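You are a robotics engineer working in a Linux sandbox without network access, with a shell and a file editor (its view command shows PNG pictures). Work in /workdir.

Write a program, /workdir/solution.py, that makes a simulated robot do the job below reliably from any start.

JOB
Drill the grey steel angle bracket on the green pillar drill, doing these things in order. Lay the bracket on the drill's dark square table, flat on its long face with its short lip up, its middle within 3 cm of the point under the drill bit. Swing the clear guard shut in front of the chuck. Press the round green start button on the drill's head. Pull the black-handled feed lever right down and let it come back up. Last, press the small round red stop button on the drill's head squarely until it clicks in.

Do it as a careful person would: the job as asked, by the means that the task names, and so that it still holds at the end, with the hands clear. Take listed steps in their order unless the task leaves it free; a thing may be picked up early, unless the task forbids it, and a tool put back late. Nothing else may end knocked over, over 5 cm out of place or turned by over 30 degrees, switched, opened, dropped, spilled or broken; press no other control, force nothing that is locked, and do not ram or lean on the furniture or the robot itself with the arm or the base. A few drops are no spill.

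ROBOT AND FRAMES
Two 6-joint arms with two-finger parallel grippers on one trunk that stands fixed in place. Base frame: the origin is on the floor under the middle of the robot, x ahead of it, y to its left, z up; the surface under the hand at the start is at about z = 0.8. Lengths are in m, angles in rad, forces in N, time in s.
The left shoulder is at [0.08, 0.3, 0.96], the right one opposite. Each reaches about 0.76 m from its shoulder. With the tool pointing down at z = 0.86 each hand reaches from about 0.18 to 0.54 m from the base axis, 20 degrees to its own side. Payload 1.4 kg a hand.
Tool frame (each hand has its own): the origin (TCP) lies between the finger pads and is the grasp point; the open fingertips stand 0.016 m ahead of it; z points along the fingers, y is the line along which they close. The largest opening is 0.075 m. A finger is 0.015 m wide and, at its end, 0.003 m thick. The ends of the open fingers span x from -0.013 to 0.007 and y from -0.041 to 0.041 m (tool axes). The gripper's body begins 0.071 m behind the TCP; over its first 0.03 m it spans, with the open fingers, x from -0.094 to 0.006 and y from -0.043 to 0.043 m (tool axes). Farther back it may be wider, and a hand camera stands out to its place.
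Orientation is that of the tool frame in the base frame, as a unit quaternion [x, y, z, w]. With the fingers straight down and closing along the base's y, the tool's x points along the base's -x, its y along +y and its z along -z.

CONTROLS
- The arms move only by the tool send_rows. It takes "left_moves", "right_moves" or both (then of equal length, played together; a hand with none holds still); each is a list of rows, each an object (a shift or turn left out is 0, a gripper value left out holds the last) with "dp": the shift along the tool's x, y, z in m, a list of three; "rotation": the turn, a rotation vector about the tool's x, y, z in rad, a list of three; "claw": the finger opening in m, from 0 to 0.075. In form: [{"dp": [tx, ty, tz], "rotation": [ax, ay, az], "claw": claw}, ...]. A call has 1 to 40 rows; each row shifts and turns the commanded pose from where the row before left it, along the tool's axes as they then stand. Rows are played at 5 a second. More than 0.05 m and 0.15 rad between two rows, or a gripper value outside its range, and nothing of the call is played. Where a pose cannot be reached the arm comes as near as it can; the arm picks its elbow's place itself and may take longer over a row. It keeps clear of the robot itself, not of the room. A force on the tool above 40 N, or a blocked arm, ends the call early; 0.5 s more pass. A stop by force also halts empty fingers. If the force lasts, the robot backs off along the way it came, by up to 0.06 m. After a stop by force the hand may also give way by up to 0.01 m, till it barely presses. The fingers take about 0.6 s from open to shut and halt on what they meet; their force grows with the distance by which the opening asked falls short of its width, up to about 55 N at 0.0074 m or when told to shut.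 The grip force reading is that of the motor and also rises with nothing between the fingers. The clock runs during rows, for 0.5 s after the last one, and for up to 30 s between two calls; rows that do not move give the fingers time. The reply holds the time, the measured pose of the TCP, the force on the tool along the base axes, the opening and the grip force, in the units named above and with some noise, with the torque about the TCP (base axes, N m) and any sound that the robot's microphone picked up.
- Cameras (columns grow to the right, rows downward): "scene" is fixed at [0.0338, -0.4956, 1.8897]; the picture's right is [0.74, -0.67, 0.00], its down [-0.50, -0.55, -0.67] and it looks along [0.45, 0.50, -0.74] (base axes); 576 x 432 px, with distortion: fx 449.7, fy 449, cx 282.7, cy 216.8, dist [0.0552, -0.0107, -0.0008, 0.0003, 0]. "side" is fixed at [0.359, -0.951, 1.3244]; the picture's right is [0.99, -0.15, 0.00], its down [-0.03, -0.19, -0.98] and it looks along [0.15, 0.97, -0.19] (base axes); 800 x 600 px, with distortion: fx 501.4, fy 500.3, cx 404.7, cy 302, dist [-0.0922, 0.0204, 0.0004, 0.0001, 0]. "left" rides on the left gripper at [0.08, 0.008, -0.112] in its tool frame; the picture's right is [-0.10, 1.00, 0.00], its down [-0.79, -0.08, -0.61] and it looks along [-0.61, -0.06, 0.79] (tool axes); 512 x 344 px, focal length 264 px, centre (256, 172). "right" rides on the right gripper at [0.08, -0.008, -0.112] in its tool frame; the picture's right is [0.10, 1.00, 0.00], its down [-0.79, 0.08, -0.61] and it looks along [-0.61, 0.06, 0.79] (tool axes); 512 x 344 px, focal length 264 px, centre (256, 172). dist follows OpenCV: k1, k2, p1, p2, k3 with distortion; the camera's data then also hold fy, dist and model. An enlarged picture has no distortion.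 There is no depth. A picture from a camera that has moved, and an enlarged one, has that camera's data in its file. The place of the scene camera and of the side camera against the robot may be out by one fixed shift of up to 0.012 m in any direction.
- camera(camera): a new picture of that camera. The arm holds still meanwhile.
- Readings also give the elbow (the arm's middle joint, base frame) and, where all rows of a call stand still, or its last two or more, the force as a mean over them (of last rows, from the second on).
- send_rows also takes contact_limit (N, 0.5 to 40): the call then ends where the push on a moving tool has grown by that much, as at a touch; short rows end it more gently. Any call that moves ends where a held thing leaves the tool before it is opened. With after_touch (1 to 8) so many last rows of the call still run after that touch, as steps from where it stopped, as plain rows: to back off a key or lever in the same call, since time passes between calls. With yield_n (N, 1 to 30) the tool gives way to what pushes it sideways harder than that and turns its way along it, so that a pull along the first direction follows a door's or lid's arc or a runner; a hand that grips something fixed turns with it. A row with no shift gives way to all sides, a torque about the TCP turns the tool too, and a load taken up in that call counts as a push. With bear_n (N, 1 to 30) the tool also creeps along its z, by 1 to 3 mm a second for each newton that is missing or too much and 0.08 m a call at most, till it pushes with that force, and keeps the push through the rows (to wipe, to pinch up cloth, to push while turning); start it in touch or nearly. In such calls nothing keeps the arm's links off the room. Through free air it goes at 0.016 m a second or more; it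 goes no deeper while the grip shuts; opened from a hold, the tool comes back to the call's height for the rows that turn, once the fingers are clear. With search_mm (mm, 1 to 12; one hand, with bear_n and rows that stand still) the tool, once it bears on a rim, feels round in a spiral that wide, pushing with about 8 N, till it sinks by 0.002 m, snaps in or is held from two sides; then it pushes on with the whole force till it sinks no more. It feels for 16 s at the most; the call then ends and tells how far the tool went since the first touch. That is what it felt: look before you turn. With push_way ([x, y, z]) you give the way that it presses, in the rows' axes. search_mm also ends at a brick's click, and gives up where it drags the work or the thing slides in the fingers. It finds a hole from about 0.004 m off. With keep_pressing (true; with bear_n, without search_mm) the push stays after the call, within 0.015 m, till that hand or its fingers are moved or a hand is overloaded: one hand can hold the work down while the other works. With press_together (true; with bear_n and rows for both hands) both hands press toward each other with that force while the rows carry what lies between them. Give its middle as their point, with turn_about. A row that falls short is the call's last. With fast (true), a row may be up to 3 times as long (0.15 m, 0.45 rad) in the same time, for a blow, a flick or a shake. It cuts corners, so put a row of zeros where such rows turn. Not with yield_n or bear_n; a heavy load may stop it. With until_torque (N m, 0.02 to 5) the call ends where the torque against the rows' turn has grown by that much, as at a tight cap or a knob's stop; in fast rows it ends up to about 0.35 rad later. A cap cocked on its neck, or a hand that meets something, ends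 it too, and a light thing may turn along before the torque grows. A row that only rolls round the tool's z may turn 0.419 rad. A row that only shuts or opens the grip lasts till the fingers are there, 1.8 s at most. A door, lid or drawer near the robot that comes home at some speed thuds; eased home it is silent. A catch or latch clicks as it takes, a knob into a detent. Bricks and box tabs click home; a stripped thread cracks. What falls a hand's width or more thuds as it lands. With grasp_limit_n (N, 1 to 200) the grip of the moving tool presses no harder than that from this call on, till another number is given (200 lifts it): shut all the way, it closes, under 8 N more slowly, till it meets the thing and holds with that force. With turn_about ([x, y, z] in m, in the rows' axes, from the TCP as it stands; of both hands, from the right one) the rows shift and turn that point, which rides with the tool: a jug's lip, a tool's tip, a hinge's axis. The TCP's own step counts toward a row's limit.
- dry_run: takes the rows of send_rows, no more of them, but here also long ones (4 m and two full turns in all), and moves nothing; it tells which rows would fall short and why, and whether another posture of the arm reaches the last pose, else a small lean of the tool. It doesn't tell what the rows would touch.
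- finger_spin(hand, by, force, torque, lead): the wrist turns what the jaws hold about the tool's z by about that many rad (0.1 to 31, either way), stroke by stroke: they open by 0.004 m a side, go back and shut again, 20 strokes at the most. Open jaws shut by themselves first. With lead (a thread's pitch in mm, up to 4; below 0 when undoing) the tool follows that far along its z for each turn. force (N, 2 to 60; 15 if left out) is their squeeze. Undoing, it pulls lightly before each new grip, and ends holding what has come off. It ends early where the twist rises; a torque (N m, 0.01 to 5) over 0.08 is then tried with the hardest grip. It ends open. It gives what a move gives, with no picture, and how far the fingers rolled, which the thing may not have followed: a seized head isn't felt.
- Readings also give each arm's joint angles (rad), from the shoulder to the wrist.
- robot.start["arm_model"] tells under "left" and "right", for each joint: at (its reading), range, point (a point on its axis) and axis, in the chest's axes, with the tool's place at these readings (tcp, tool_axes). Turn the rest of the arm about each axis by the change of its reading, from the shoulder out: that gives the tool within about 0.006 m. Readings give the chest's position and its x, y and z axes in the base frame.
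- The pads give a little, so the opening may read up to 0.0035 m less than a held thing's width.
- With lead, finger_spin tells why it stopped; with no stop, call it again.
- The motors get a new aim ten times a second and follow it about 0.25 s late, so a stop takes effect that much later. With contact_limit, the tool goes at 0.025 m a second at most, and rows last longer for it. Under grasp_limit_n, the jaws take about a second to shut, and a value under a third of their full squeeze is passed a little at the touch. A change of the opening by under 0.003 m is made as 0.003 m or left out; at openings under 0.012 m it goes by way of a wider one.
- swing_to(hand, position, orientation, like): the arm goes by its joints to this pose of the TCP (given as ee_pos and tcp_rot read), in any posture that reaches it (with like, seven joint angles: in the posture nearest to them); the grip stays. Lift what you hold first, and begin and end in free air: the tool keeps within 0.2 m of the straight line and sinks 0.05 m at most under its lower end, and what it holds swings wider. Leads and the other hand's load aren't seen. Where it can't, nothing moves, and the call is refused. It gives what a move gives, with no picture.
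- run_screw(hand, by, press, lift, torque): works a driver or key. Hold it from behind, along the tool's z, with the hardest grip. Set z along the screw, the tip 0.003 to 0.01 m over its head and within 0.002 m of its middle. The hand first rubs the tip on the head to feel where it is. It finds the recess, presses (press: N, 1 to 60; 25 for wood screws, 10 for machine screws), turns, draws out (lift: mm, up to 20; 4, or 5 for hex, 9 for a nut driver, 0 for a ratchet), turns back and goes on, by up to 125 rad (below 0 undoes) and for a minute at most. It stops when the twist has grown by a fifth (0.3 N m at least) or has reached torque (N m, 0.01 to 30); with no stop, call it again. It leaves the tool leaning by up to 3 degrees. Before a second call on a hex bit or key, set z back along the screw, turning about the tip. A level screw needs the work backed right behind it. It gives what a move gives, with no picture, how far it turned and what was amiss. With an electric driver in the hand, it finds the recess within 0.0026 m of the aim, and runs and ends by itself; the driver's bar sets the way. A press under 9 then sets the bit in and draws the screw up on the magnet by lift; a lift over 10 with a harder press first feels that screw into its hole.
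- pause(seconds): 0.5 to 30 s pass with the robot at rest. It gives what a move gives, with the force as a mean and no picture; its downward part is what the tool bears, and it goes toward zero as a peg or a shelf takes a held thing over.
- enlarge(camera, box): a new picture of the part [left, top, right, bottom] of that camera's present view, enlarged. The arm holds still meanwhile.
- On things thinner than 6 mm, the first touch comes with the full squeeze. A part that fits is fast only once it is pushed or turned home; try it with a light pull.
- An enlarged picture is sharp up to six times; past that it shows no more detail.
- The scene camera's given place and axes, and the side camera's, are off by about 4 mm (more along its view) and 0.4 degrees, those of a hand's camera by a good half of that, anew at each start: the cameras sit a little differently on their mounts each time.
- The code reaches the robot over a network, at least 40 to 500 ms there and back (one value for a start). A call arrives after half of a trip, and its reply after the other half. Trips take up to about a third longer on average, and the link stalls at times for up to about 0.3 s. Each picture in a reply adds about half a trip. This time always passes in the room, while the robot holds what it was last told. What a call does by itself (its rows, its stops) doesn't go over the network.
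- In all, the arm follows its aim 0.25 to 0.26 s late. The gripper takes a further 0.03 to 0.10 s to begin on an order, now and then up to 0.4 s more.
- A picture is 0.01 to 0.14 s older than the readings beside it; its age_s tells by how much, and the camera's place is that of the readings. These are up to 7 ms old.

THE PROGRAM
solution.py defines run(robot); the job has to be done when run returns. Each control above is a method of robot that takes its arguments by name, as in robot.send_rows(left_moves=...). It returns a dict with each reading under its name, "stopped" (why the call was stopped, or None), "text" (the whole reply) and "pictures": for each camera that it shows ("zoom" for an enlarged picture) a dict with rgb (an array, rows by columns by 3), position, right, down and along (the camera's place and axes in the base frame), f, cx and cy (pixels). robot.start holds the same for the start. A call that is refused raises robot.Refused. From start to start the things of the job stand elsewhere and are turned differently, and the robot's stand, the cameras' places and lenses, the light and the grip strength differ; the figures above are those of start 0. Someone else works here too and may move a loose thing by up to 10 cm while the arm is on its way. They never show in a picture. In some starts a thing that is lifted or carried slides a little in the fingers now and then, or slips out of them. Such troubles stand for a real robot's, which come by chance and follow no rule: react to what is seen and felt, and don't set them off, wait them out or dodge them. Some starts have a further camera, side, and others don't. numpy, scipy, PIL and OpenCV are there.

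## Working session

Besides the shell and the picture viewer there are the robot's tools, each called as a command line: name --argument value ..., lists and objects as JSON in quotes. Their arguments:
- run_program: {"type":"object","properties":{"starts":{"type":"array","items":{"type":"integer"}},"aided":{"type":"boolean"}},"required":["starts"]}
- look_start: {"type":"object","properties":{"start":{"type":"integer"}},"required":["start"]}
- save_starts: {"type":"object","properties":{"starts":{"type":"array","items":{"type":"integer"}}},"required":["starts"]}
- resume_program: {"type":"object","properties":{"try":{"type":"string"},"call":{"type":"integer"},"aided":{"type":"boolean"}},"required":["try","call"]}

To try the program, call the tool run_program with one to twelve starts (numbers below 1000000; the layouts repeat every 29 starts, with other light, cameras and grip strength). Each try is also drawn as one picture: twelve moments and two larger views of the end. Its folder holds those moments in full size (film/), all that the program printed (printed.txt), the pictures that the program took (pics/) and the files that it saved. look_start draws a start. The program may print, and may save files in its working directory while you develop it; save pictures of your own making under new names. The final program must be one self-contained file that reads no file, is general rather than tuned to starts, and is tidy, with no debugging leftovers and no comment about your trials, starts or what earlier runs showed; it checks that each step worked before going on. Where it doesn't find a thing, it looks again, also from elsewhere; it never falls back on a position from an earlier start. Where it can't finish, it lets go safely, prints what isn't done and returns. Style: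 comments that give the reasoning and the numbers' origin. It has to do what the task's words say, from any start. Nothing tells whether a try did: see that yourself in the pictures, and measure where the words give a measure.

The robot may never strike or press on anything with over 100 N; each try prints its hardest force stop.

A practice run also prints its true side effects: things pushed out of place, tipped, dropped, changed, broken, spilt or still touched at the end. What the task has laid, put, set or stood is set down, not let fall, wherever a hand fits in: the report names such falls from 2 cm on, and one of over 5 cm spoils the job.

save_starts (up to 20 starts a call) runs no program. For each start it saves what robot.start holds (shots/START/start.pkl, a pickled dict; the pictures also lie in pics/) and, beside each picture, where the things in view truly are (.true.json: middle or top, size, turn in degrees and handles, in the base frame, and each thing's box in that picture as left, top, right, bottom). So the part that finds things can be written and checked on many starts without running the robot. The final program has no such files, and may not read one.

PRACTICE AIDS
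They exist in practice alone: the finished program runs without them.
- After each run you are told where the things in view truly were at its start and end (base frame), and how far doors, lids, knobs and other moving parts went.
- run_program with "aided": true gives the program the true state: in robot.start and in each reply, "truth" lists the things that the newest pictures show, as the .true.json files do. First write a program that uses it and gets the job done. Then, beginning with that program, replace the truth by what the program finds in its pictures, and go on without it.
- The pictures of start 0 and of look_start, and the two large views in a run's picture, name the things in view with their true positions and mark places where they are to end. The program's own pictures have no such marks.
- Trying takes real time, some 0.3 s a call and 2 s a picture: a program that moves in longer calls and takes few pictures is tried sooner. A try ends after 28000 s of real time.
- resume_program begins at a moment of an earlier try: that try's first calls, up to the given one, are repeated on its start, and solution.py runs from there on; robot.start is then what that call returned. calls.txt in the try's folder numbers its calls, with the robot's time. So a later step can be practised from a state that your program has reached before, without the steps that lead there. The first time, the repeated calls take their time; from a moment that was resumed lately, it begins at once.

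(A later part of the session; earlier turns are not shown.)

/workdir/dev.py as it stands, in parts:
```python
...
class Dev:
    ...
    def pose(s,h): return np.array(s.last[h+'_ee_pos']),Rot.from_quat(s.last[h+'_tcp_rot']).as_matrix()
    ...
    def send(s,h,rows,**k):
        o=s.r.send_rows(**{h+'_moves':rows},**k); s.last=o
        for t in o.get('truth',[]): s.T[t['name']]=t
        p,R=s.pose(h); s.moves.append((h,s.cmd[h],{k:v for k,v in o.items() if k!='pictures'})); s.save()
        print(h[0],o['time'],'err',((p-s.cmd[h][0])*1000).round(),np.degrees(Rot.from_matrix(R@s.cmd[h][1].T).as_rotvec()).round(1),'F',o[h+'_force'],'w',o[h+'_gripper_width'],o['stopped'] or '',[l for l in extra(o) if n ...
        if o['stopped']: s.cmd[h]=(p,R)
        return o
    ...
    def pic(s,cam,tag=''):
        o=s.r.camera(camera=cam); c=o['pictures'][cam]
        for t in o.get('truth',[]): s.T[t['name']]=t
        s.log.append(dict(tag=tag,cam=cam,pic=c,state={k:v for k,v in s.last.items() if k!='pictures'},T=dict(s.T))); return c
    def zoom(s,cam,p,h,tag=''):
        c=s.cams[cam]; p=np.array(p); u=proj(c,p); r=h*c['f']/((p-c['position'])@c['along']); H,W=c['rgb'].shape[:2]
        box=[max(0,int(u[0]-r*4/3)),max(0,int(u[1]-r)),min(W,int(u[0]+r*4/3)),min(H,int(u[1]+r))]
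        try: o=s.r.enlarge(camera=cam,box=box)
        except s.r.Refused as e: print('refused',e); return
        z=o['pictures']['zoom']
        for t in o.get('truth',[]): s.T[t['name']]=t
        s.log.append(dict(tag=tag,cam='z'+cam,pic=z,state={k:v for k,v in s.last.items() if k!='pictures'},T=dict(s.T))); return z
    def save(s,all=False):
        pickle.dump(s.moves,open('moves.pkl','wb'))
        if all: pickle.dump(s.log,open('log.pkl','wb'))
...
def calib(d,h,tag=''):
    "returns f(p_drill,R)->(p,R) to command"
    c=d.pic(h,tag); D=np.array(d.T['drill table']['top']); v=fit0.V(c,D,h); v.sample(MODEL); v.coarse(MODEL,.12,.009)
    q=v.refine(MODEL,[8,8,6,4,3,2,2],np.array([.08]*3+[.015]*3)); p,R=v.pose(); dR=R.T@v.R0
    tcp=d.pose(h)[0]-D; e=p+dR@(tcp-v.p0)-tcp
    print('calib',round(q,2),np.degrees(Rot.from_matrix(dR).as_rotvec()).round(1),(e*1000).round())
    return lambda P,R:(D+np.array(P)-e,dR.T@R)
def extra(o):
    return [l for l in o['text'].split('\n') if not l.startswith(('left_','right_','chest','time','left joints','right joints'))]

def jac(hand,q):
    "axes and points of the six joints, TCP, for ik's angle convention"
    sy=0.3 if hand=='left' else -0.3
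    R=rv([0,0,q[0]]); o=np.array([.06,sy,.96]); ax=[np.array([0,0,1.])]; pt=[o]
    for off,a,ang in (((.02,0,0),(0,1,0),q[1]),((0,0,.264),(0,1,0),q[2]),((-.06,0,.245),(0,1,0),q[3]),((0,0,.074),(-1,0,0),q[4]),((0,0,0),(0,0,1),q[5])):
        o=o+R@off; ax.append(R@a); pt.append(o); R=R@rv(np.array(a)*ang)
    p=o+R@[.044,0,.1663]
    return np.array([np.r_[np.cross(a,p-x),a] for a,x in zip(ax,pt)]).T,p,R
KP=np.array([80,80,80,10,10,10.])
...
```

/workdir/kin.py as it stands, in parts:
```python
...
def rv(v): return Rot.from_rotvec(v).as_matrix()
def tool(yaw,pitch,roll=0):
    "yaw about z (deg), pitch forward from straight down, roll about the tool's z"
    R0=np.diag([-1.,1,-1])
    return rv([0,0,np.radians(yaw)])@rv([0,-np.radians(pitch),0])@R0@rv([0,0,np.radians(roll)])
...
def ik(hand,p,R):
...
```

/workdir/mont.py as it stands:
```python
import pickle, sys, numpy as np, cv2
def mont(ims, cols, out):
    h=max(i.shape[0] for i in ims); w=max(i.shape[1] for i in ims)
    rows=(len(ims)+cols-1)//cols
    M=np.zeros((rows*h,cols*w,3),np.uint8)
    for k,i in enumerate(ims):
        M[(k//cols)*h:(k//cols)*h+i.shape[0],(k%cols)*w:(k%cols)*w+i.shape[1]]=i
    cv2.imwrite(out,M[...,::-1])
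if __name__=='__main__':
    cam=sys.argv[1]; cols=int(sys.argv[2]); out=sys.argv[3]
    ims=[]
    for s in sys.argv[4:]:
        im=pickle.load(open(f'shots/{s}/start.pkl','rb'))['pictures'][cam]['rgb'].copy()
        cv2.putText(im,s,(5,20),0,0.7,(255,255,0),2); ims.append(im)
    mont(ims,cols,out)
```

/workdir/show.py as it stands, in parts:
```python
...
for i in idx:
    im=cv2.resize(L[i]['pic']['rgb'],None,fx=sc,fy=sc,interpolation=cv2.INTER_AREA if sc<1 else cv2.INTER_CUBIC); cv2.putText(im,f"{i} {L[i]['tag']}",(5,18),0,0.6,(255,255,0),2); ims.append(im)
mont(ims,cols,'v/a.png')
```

run_program --starts '[12]' --aided true

```text
start 12: the program ran to its end; ended at 74 s after 64 calls; force stops 0; side effects: none; picture: runs/007_start12/film.png
truly, at the start (base frame, m): engine bracket middle [0.642, -0.172, 0.815], turned 90.0 degrees; drill table top [0.7, 0.0, 0.92], turned -90.0 degrees; chuck guard middle [0.683, 0.117, 1.076], turned to 90.0 degrees (shut 0.0, open 100.0); pillar drill start button middle [0.626, 0.028, 1.25], slid to -0.0 (shut 0.0, open 0.004); drill feed lever middle [0.641, -0.089, 1.305], turned to -0.0 degrees (shut 0.0, open 100.0); pillar drill stop button middle [0.626, -0.028, 1.25], slid to -0.0 (shut 0.0, open 0.004); hand tools drawer middle [0.653, -0.2, 0.659], slid to 0.0 (shut 0.0, open 0.359); wire wheel start button middle [0.631, -0.61, 0.86], slid to -0.0 (shut 0.0, open 0.004); pressed parts bin middle [0.72, 0.57, 0.84], turned -90.0 degrees
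truly, at the end (base frame, m): engine bracket middle [0.672, -0.006, 0.935], turned 100.0 degrees; drill table top [0.7, 0.0, 0.92], turned -90.0 degrees; chuck guard middle [0.683, 0.117, 1.076], turned to 90.0 degrees (shut 0.0, open 100.0); pillar drill start button middle [0.626, 0.028, 1.25], slid to -0.0 (shut 0.0, open 0.004); drill feed lever middle [0.641, -0.089, 1.305], turned to -0.0 degrees (shut 0.0, open 100.0); pillar drill stop button middle [0.626, -0.028, 1.25], slid to -0.0 (shut 0.0, open 0.004); drill chuck middle [0.7, 0.0, 1.069], turned to 0.0 degrees (shut 0.0, open 360.0); drill quill middle [0.7, 0.0, 1.143], slid to -0.0 (shut 0.0, open 0.08); hand tools drawer middle [0.653, -0.2, 0.659], slid to 0.0 (shut 0.0, open 0.359)
truly, parts that move: chuck guard turns from 0 (shut) to 100 (open) degrees: 90 at the start, 90 to 90 on the way, 90 at the end; pillar drill start button slides from 0 (shut) to 4 (open) mm: -0 at the start, -0 to -0 on the way, -0 at the end; drill feed lever turns from 0 (shut) to 100 (open) degrees: -0 at the start, -0 to -0 on the way, -0 at the end; pillar drill stop button slides from 0 (shut) to 4 (open) mm: -0 at the start, -0 to -0 on the way, -0 at the end; hand tools drawer slides from 0 (shut) to 359 (open) mm: 0 at the start, 0 to 0 on the way, 0 at the end; wire wheel start button slides from 0 (shut) to 4 (open) mm: -0 at the start, -0 to -0 on the way, -0 at the end; drill chuck turns from 0 (shut) to 360 (open) degrees: 0 at the start, 0 to 0 on the way, 0 at the end; drill quill slides from 0 (shut) to 80 (open) mm: -0 at the start, -0 to -0 on the way, -0 at the end
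outside); the commanded pose is now the measured one 
  bracket [-0.07  -0.188 -0.105] 90.0 0
r 30.4 err [71. 35. 79.] [  6.1 -18.7   3. ] F [0.2, 0.5, 1.1] w 0.0 stopped in row 16 (right hand): the arm was blocked (hand on something outside); the commanded pose is now the measured one 
  bracket [-0.074 -0.195 -0.105] 90.0 0
r 35.3 err [72. 36. 77.] [  6.2 -18.2   3.1] F [-0.3, 0.6, -0.1] w 0.0 stopped in row 16 (right hand): the arm was blocked (hand on something outside); the commanded pose is now the measured one 
  bracket [-0.078 -0.2   -0.105] 90.0 0
r 37.1 err [ -4.  -3. -12.] [-1.1  2.4 -0.1] F [7.6, 1.1, -1.2] w 0.0498  
calib 0.82 [-2.1  2.5  0.6] [ 4. -5. -9.]
  bracket [-0.077 -0.201 -0.105] 90.0 0
r 39.7 err [-5. -7. -8.] [-1.2  2.2 -0.3] F [-8.6, -3.0, 1.1] w 0.0498  
  bracket [-0.077 -0.201 -0.105] 90.0 0
r 41.9 err [-3. -5. -1.] [-1.1  1.8 -0.2] F [-0.2, -0.5, 1.6] w 0.0498  
  bracket [-0.077 -0.201 -0.105] 90.0 0
r 44.4 err [-3. -5. -3.] [-0.7  1.3 -0.2] F [-1.4, -0.3, 1.4] w 0.0076  
  bracket [-0.079 -0.203 -0.105] 89.0 0
r 46.6 err [-15.  -8. -38.] [-2.   5.9 -0.2] F [2.5, 0.3, -5.0] w 0.0076  
  bracket [-0.093 -0.207 -0.101] 89.0 5
r 49.3 err [ -4.   2. -20.] [-0.9  4.6 -0.4] F [3.9, 2.4, -1.8] w 0.0076  
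  bracket [-0.157 -0.23   0.023] 89.0 6
r 52.6 err [ -0.   0. -23.] [-1.5  4.3  0.1] F [-11.0, -8.9, -7.7] w 0.0076  
calib 0.61 [-3.   2.3 -0.2] [  2.  -7. -11.]
  bracket [-0.107 -0.02   0.054] 99.0 2
r 55.0 err [-16.  -1. -35.] [-3.3  5.5 -0.3] F [-4.5, -2.6, -1.5] w 0.0076  ['right hand out of reach, approached as far as the arm can: row 2 (row 2: the arm is stretched; short by 0.01 m and 0.0 rad)']
  bracket [-0.076 -0.019  0.025] 99.0 0
r 57.8 err [-10.  -0.   1.] [-0.5  1.  -0.5] F [-4.2, -2.1, 1.1] w 0.0076  
  bracket [-0.071 -0.016  0.015] 99.0 1
r 60.5 err [-10.   1.   2.] [-0.5  0.9 -0.3] F [-2.3, -0.9, -0.3] w 0.0196  
  bracket [-0.071 -0.016  0.015] 99.0 0
r 63.0 err [ -8.  -4. -21.] [-1.6  3.  -0.7] F [7.1, 3.8, -0.2] w 0.0196  
  bracket [-0.068 -0.015  0.015] 98.0 0
r 65.3 err [-5. -2. -3.] [-0.3  0.4 -0.6] F [3.4, 2.0, 0.5] w 0.0076  
r 67.0 err [-11.  -3.  -5.] [-0.8  1.1 -0.8] F [-10.7, -7.5, -0.2] w 0.0076  
  bracket [-0.024 -0.005  0.015] 98.0 1
r 70.1 err [-11.  -2.  -3.] [-0.8  0.9 -0.8] F [0.1, -0.1, 0.5] w 0.0346  
r 71.5 err [ -7.  -5. -23.] [-2.3  3.3 -0.4] F [8.5, 6.4, -1.1] w 0.0346  
r 73.5 err [ -9.   2. -11.] [-2.2  2.6 -0.5] F [4.6, 2.7, -0.8] w 0.0746  
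  bracket [-0.028 -0.006  0.015] 100.0 0
```

```bash
cd /workdir; r=$(ls -t runs | head -1); echo $r; cat runs/$r/printed.txt | cut -c1-200
```

```text
007_start12
l 2.9 err [-1. -0. -1.] [-0.3  0.6  0.2] F [2.5, 2.1, 4.7] w 0.075  
r 4.9 err [-1. -5. -8.] [-0.4  1.4 -0.6] F [5.6, -0.2, 0.1] w 0.075  
calib 0.96 [-2.6  2.5 -0.4] [-0. -3. -5.]
  bracket [-0.058 -0.172 -0.105] 90.0 0
r 8.5 err [ 2. -2.  8.] [ 0.2 -0.2  0.5] F [-10.2, -2.3, 0.4] w 0.075  
calib 0.78 [-3.2  2.6 -1.4] [ 1. -2. -8.]
  bracket [-0.058 -0.172 -0.105] 90.0 0
r 11.3 err [ 1.  2. 11.] [-0.2 -0.4  0. ] F [1.4, 0.8, 1.6] w 0.0  
  bracket [-0.058 -0.172 -0.105] 90.0 0
r 13.2 err [ 2.  2. 11.] [-0.2 -0.6  0. ] F [0.9, -0.4, 2.4] w 0.0  
r 14.6 err [13.  4. 26.] [ 0.7 -3.8  0.2] F [-0.7, -0.1, 3.6] w 0.0  
r 16.1 err [29.  9. 45.] [ 1.7 -8.   0.3] F [-2.9, -0.7, 6.1] w 0.0  
r 17.6 err [46. 12. 64.] [  2.8 -12.    0.3] F [0.1, -0.4, 10.3] w 0.0  
  bracket [-0.058 -0.172 -0.105] 90.0 0
r 20.5 err [75. 41. 83.] [  7.  -19.4   3.1] F [-0.2, 1.0, -0.5] w 0.0 stopped in row 6 (right hand): the arm was blocked (hand on something outside); the commanded pose is now the measured one 
  bracket [-0.062 -0.179 -0.105] 90.0 0
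r 25.4 err [71. 37. 81.] [  6.6 -18.5   2.6] F [0.4, 0.4, -0.5] w 0.0 stopped in row 16 (right hand): the arm was blocked (hand on something outside); the commanded pose is now the measured one 
  bracket [-0.07  -0.188 -0.105] 90.0 0
r 30.4 err [71. 35. 79.] [  6.1 -18.7   3. ] F [0.2, 0.5, 1.1] w 0.0 stopped in row 16 (right hand): the arm was blocked (hand on something outside); the commanded pose is now the measured one 
  bracket [-0.074 -0.195 -0.105] 90.0 0
r 35.3 err [72. 36. 77.] [  6.2 -18.2   3.1] F [-0.3, 0.6, -0.1] w 0.0 stopped in row 16 (right hand): the arm was blocked (hand on something outside); the commanded pose is now the measured one 
  bracket [-0.078 -0.2   -0.105] 90.0 0
r 37.1 err [ -4.  -3. -12.] [-1.1  2.4 -0.1] F [7.6, 1.1, -1.2] w 0.0498  
calib 0.82 [-2.1  2.5  0.6] [ 4. -5. -9.]
  bracket [-0.077 -0.201 -0.105] 90.0 0
r 39.7 err [-5. -7. -8.] [-1.2  2.2 -0.3] F [-8.6, -3.0, 1.1] w 0.0498  
  bracket [-0.077 -0.201 -0.105] 90.0 0
r 41.9 err [-3. -5. -1.] [-1.1  1.8 -0.2] F [-0.2, -0.5, 1.6] w 0.0498  
  bracket [-0.077 -0.201 -0.105] 90.0 0
r 44.4 err [-3. -5. -3.] [-0.7  1.3 -0.2] F [-1.4, -0.3, 1.4] w 0.0076  
  bracket [-0.079 -0.203 -0.105] 89.0 0
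r 46.6 err [-15.  -8. -38.] [-2.   5.9 -0.2] F [2.5, 0.3, -5.0] w 0.0076  
  bracket [-0.093 -0.207 -0.101] 89.0 5
r 49.3 err [ -4.   2. -20.] [-0.9  4.6 -0.4] F [3.9, 2.4, -1.8] w 0.0076  
  bracket [-0.157 -0.23   0.023] 89.0 6
r 52.6 err [ -0.   0. -23.] [-1.5  4.3  0.1] F [-11.0, -8.9, -7.7] w 0.0076  
calib 0.61 [-3.   2.3 -0.2] [  2.  -7. -11.]
  bracket [-0.107 -0.02   0.054] 99.0 2
r 55.0 err [-16.  -1. -35.] [-3.3  5.5 -0.3] F [-4.5, -2.6, -1.5] w 0.0076  ['right hand out of reach, approached as far as the arm can: row 2 (row 2: the arm is stretched; short by 0.01 m and 0.0 rad
  bracket [-0.076 -0.019  0.025] 99.0 0
r 57.8 err [-10.  -0.   1.] [-0.5  1.  -0.5] F [-4.2, -2.1, 1.1] w 0.0076  
  bracket [-0.071 -0.016  0.015] 99.0 1
r 60.5 err [-10.   1.   2.] [-0.5  0.9 -0.3] F [-2.3, -0.9, -0.3] w 0.0196  
  bracket [-0.071 -0.016  0.015] 99.0 0
r 63.0 err [ -8.  -4. -21.] [-1.6  3.  -0.7] F [7.1, 3.8, -0.2] w 0.0196  
  bracket [-0.068 -0.015  0.015] 98.0 0
r 65.3 err [-5. -2. -3.] [-0.3  0.4 -0.6] F [3.4, 2.0, 0.5] w 0.0076  
r 67.0 err [-11.  -3.  -5.] [-0.8  1.1 -0.8] F [-10.7, -7.5, -0.2] w 0.0076  
  bracket [-0.024 -0.005  0.015] 98.0 1
r 70.1 err [-11.  -2.  -3.] [-0.8  0.9 -0.8] F [0.1, -0.1, 0.5] w 0.0346  
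r 71.5 err [ -7.  -5. -23.] [-2.3  3.3 -0.4] F [8.5, 6.4, -1.1] w 0.0346  
r 73.5 err [ -9.   2. -11.] [-2.2  2.6 -0.5] F [4.6, 2.7, -0.8] w 0.0746  
  bracket [-0.028 -0.006  0.015] 100.0 0
```

```bash
cd /workdir; cat > stiff.py <<'E'
from dev import *
for run in sys.argv[1:]:
  A=[];B=[]
  for h,(pc,Rc),o in pickle.load(open(f'runs/{run}/moves.pkl','rb')):
    if 'out of reach' in o['text']: break
    if o['stopped']: continue
    p=np.array(o[h+'_ee_pos']); R=Rot.from_quat(o[h+'_tcp_rot']).as_matrix(); q=ik(h,p,R)[0]; qc=ik(h,pc,Rc)[0]; J=jac(h,q)[0]
    tau=-J.T@np.r_[o[h+'_force'],o[h+'_torque']]; A.append(qc-q); B.append(tau); print(o['time'],np.degrees(qc-q).round(1),tau.round(2))
  A=np.array(A);B=np.array(B); print((A*B).sum(0)/(A*A).sum(0))
E
python3 stiff.py 007_start12; python3 -c "
import pickle
L=pickle.load(open('runs/007_start12/log.pkl','rb')); print([(i,l['cam'][0],l['tag']) for i,l in enumerate(L)])"
```

```text
2.9 [ 0.1 -0.2  0.2 -0.6 -0.4  0.1] [-0.34  0.63  1.99  1.1  -0.07  0.  ]
4.9 [ 0.5 -0.9 -0.5 -0.1  0.3  0.1] [ 0.35 -0.23  1.19  1.24  0.12  0.05]
8.5 [ 0.4  0.3  1.1 -1.2 -0.7  0.5] [-0.03 -0.62 -2.66 -2.05 -0.03  0.02]
11.3 [-0.2  0.8  1.1 -1.5  0.3  0.1] [-0.22  1.    0.97  0.45 -0.02 -0.05]
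13.2 [-0.3  0.8  1.1 -1.4  0.4  0. ] [0.37 1.37 1.05 0.41 0.12 0.03]
14.6 [-0.2  1.9  0.8  1.3  0.1  0. ] [0.01 1.9  1.07 0.31 0.03 0.  ]
16.1 [-0.3  2.9  1.5  3.7 -0.  -0. ] [-0.01  3.    1.27  0.17 -0.06  0.03]
17.6 [-0.1  4.   2.4  5.9 -0.4 -0.1] [ 0.18  5.74  3.71  1.34 -0.07  0.04]
37.1 [ 0.1 -1.5  0.7 -1.7  0.5  0.4] [-0.08  0.07  1.96  1.32 -0.14  0.02]
39.7 [ 0.5 -0.4  0.2 -2.1  0.2  0.5] [ 0.4  -0.36 -2.36 -1.59  0.23  0.2 ]
41.9 [ 0.3 -0.   1.  -2.9  0.3  0.5] [0.21 0.78 0.43 0.12 0.08 0.06]
44.4 [ 0.3  0.1  0.1 -1.6  0.1  0.3] [-0.06  0.56  0.03 -0.09 -0.02  0.01]
46.6 [ 0.3 -3.1 -0.3 -2.9  0.1  0.2] [ 0.13 -2.28 -0.91 -0.06 -0.1  -0.  ]
49.3 [-0.4 -3.1  2.1 -3.8  0.3 -0.8] [-0.67 -0.72  0.54  0.8  -0.36 -0.23]
52.6 [ 0.3 -5.7  8.  -6.9 -1.2 -0.7] [ 1.02 -3.93 -4.59 -3.69  0.2   0.19]
[ 36.6298  46.7135 -15.9969  12.9176  -3.8701   5.0864]
[(0, 'r', ''), (1, 'z', ''), (2, 'r', ''), (3, 'z', ''), (4, 'r', ''), (5, 'z', ''), (6, 'z', 'press'), (7, 'z', 'drag'), (8, 'z', 'drag'), (9, 'z', 'drag'), (10, 'z', 'drag'), (11, 'r', ''), (12, 'z', ''), (13, 'r', ''), (14, 'z', ''), (15, 'r', ''), (16, 'z', 'at'), (17, 'r', ''), (18, 'z', 'shut'), (19, 'r', ''), (20, 'z', 'up'), (21, 'r', ''), (22, 'z', ''), (23, 'r', ''), (24, 'z', 'front'), (25, 'r', ''), (26, 'z', ''), (27, 'r', ''), (28, 'z', 'down'), (29, 'z', 'open'), (30, 'r', ''), (31, 'z', 'pitched'), (32, 'r', ''), (33, 'z', 'slid'), (34, 'r', ''), (35, 'z', 'end')]
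```

```bash
cd /workdir; python3 - <<'E'
import pickle, cv2
from mont import mont
L=pickle.load(open('runs/007_start12/log.pkl','rb')); ims=[]
for i in (0,2,6,11,13,18,19,23,28,32,33,34):
    im=L[i]['pic']['rgb']; s=344/im.shape[0]; im=cv2.resize(im,None,fx=s,fy=s,interpolation=cv2.INTER_AREA); cv2.putText(im,f"{i} {L[i]['tag']}",(5,18),0,0.6,(255,255,0),2); ims.append(im)
mont(ims,3,'v/a.png')
E
```

```text
(no output)
```

View /workdir/v/a.png

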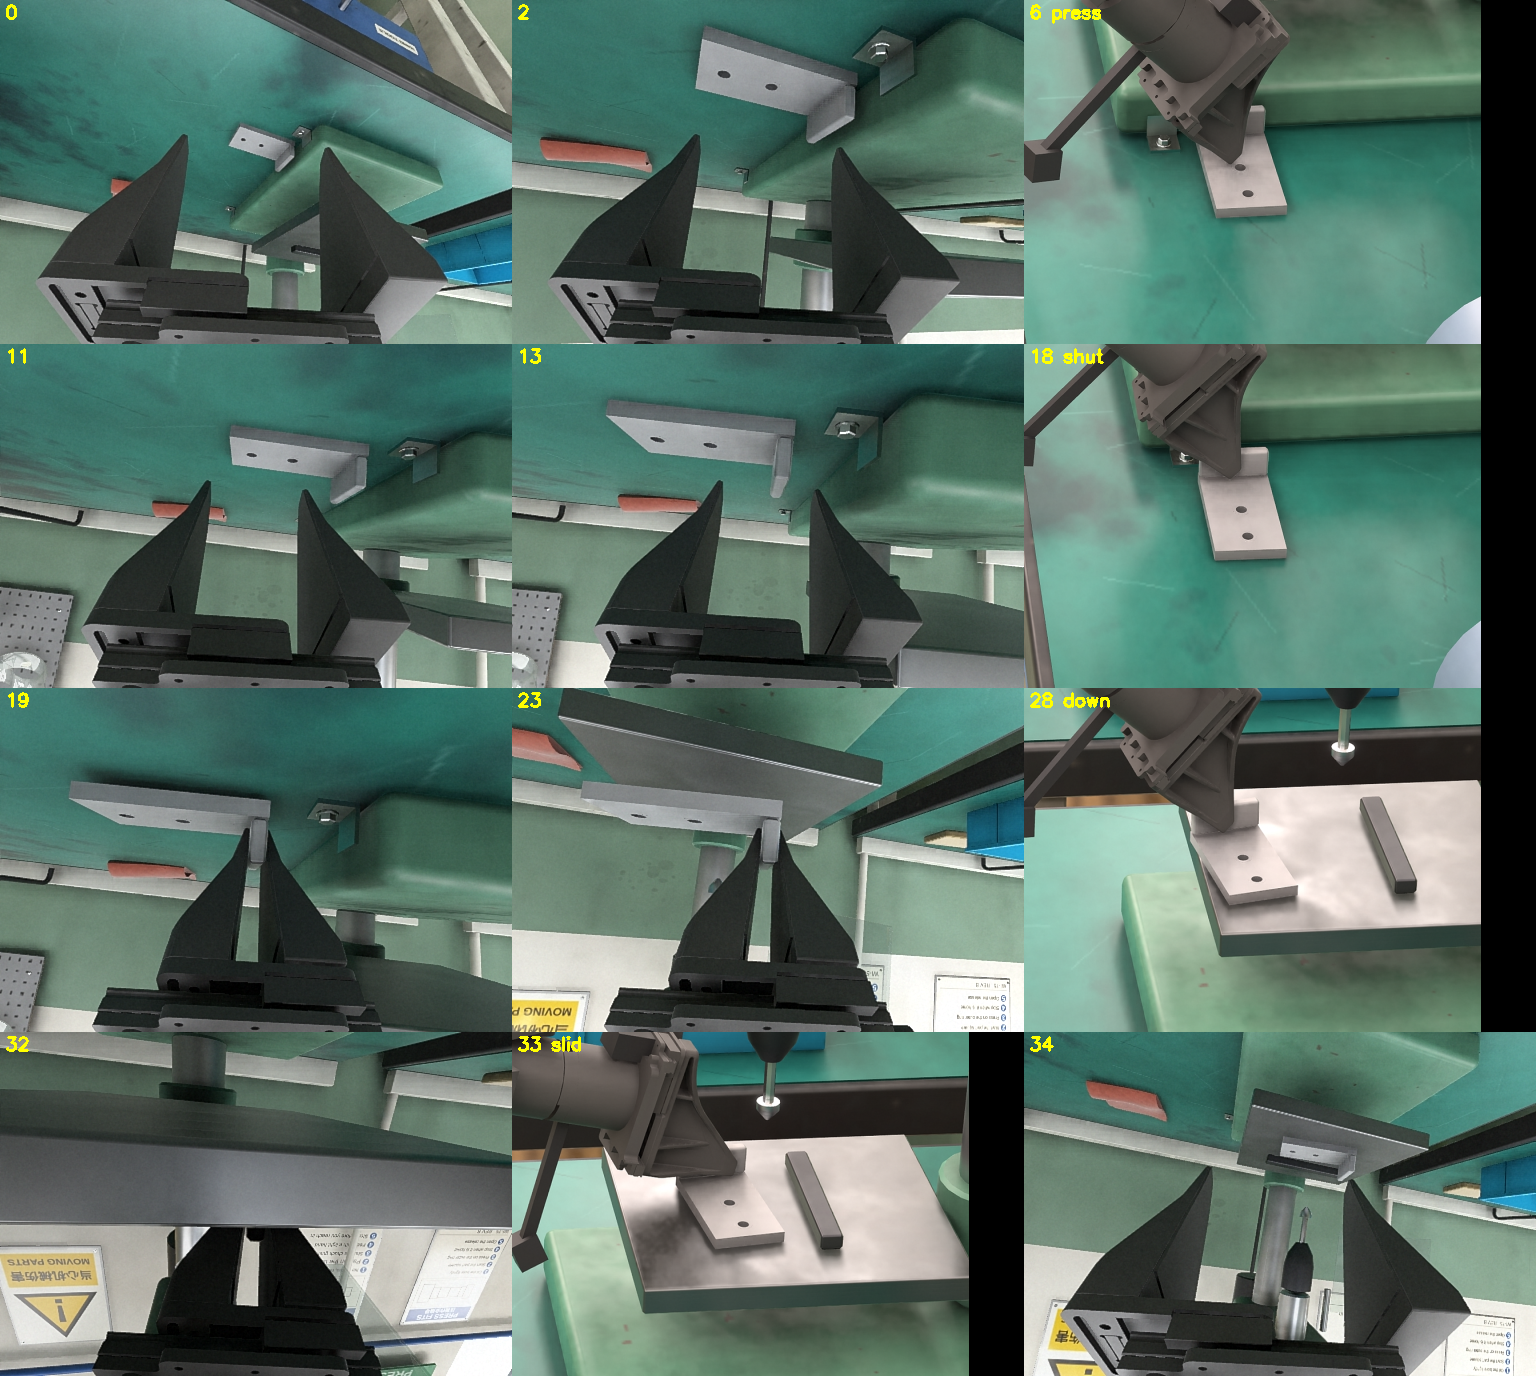

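```bash
cd /workdir; cat >> dev.py <<'E'
def qmeas(d,h): return ik(h,*d.pose(h))[0]
def goq(d,h,qs,claw=None,step=.03,rest=1,**k):
    rows=[]
    for q in qs: rows+=d.rows(h,*jac(h,q)[1:],step=step,claw=claw)
    return d.send(h,rows+[{}]*rest,**k)
E
cat > solution.py <<'E'
import sys; sys.path.insert(0,'/workdir')
from dev import *
def run(robot):
    d=Dev(robot)
    try: go(d)
    finally: d.save(True)
def go(d):
    D=np.array(d.T['drill table']['top']); h='right'; rng=np.random.default_rng(1)
    for hh,y in (('left',.42),('right',-.42)):
        p,R=np.array([.33,y,1.1]),tool(0,60)
        o=d.r.swing_to(hand=hh,position=list(p),orientation=list(Rot.from_matrix(R).as_quat())); d.last=o; d.cmd[hh]=(p,R); print(extra(o),o['time']); d.send(hh,[{}])
    n=0
    while n<16:
        p=D+rng.uniform([-.26,-.25,0],[-.2,.05,.33]); R=tool(rng.uniform(0,25),np.clip(25+(p[2]-D[2])*150+rng.uniform(-10,20),15,90)); q,sl=ik(h,p,R)
        if sl<.01 or abs(q[3])>1.45: continue
        n+=1; d.go(h,p,R); d.send(h,[{}]); d.pic(h)
    def lp(a,r,y): a=np.radians(47-a); return np.array([.02-r*np.cos(a),y,.3+r*np.sin(a)])
    for grip,p0,p1 in ((10,100,100),(25,100,100)):
        R=tool(10,p0)
        d.go(h,D+[-.22,-.1,.33],tool(10,80),claw=.06); C=calib(d,h)
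        d.go(h,*C(lp(0,.18,-.1)-R[:,2]*.06,R)); p,Rc=C(lp(0,.18,-.1),R); qt=ik(h,p,Rc)[0]; qc=qt.copy()
        for i in range(3): goq(d,h,[qc]); qc+=qt-qmeas(d,h)
        d.pic(h); o=d.send(h,[{'claw':0.},{}],grasp_limit_n=grip); print(o['right_grip_force'])
        org=C(np.zeros(3),R)[0]; a=0; rr=.18; y=-.1; bias=qc-qt
        for k in range(16):
            at=min(a+12,104); R=tool(10,p0+(p1-p0)*at/100); qt=ik(h,*C(lp(at,rr,y),R))[0]
            o=goq(d,h,[qt+bias],step=.012); qm=qmeas(d,h); P=d.pose(h)[0]-org-[.02,0,.3]
            a=47-np.degrees(np.arctan2(P[2],-P[0])); rr=np.hypot(P[0],P[2])
            if o['stopped']: break
            bias=qt+bias-qm; W=np.linalg.solve(jac(h,qm)[0].T,KP*bias); aa=np.radians(47-a); t=np.array([-np.sin(aa),0,-np.cos(aa)]); e=np.array([-np.cos(aa),0,np.sin(aa)])
            d.zoom('side',D+[-.05,-.05,.25],.25); print('   a %.1f true %.1f r %.3f y %.3f Ft %.1f Fr %.1f Fy %.1f'%(a,d.T['drill feed lever']['now'],rr,P[1],W[:3]@t,W[:3]@e,W[1]),W[3:].round(2),np.degrees(bias).round(1))
            W[:3]-=.5*(e*(W[:3]@e)+[0,W[1],0]); W[3]*=.5; W[5]*=.5; 
            qn=ik(h,*C(lp(min(a+12,104),rr,y),R))[0]; a2=aa-np.radians(min(12,104-a)); Fn=rv([0,a2-aa,0])@W[:3]
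            bias=jac(h,qn)[0].T@np.r_[Fn,W[3:]]/KP
            if d.T['drill feed lever']['now']>99: break
        d.pic(h)
        goq(d,h,[ik(h,*C(lp(x,rr,y),R))[0] for x in np.linspace(a,0,10)],step=.015); d.zoom('side',D+[-.05,-.05,.25],.25); print(d.T['drill feed lever']['now'])
        d.send(h,[{'claw':.06},{}]); d.go(h,*C(lp(0,.18,-.1)-R[:,2]*.08,R))
E
```

```text
(no output)
```

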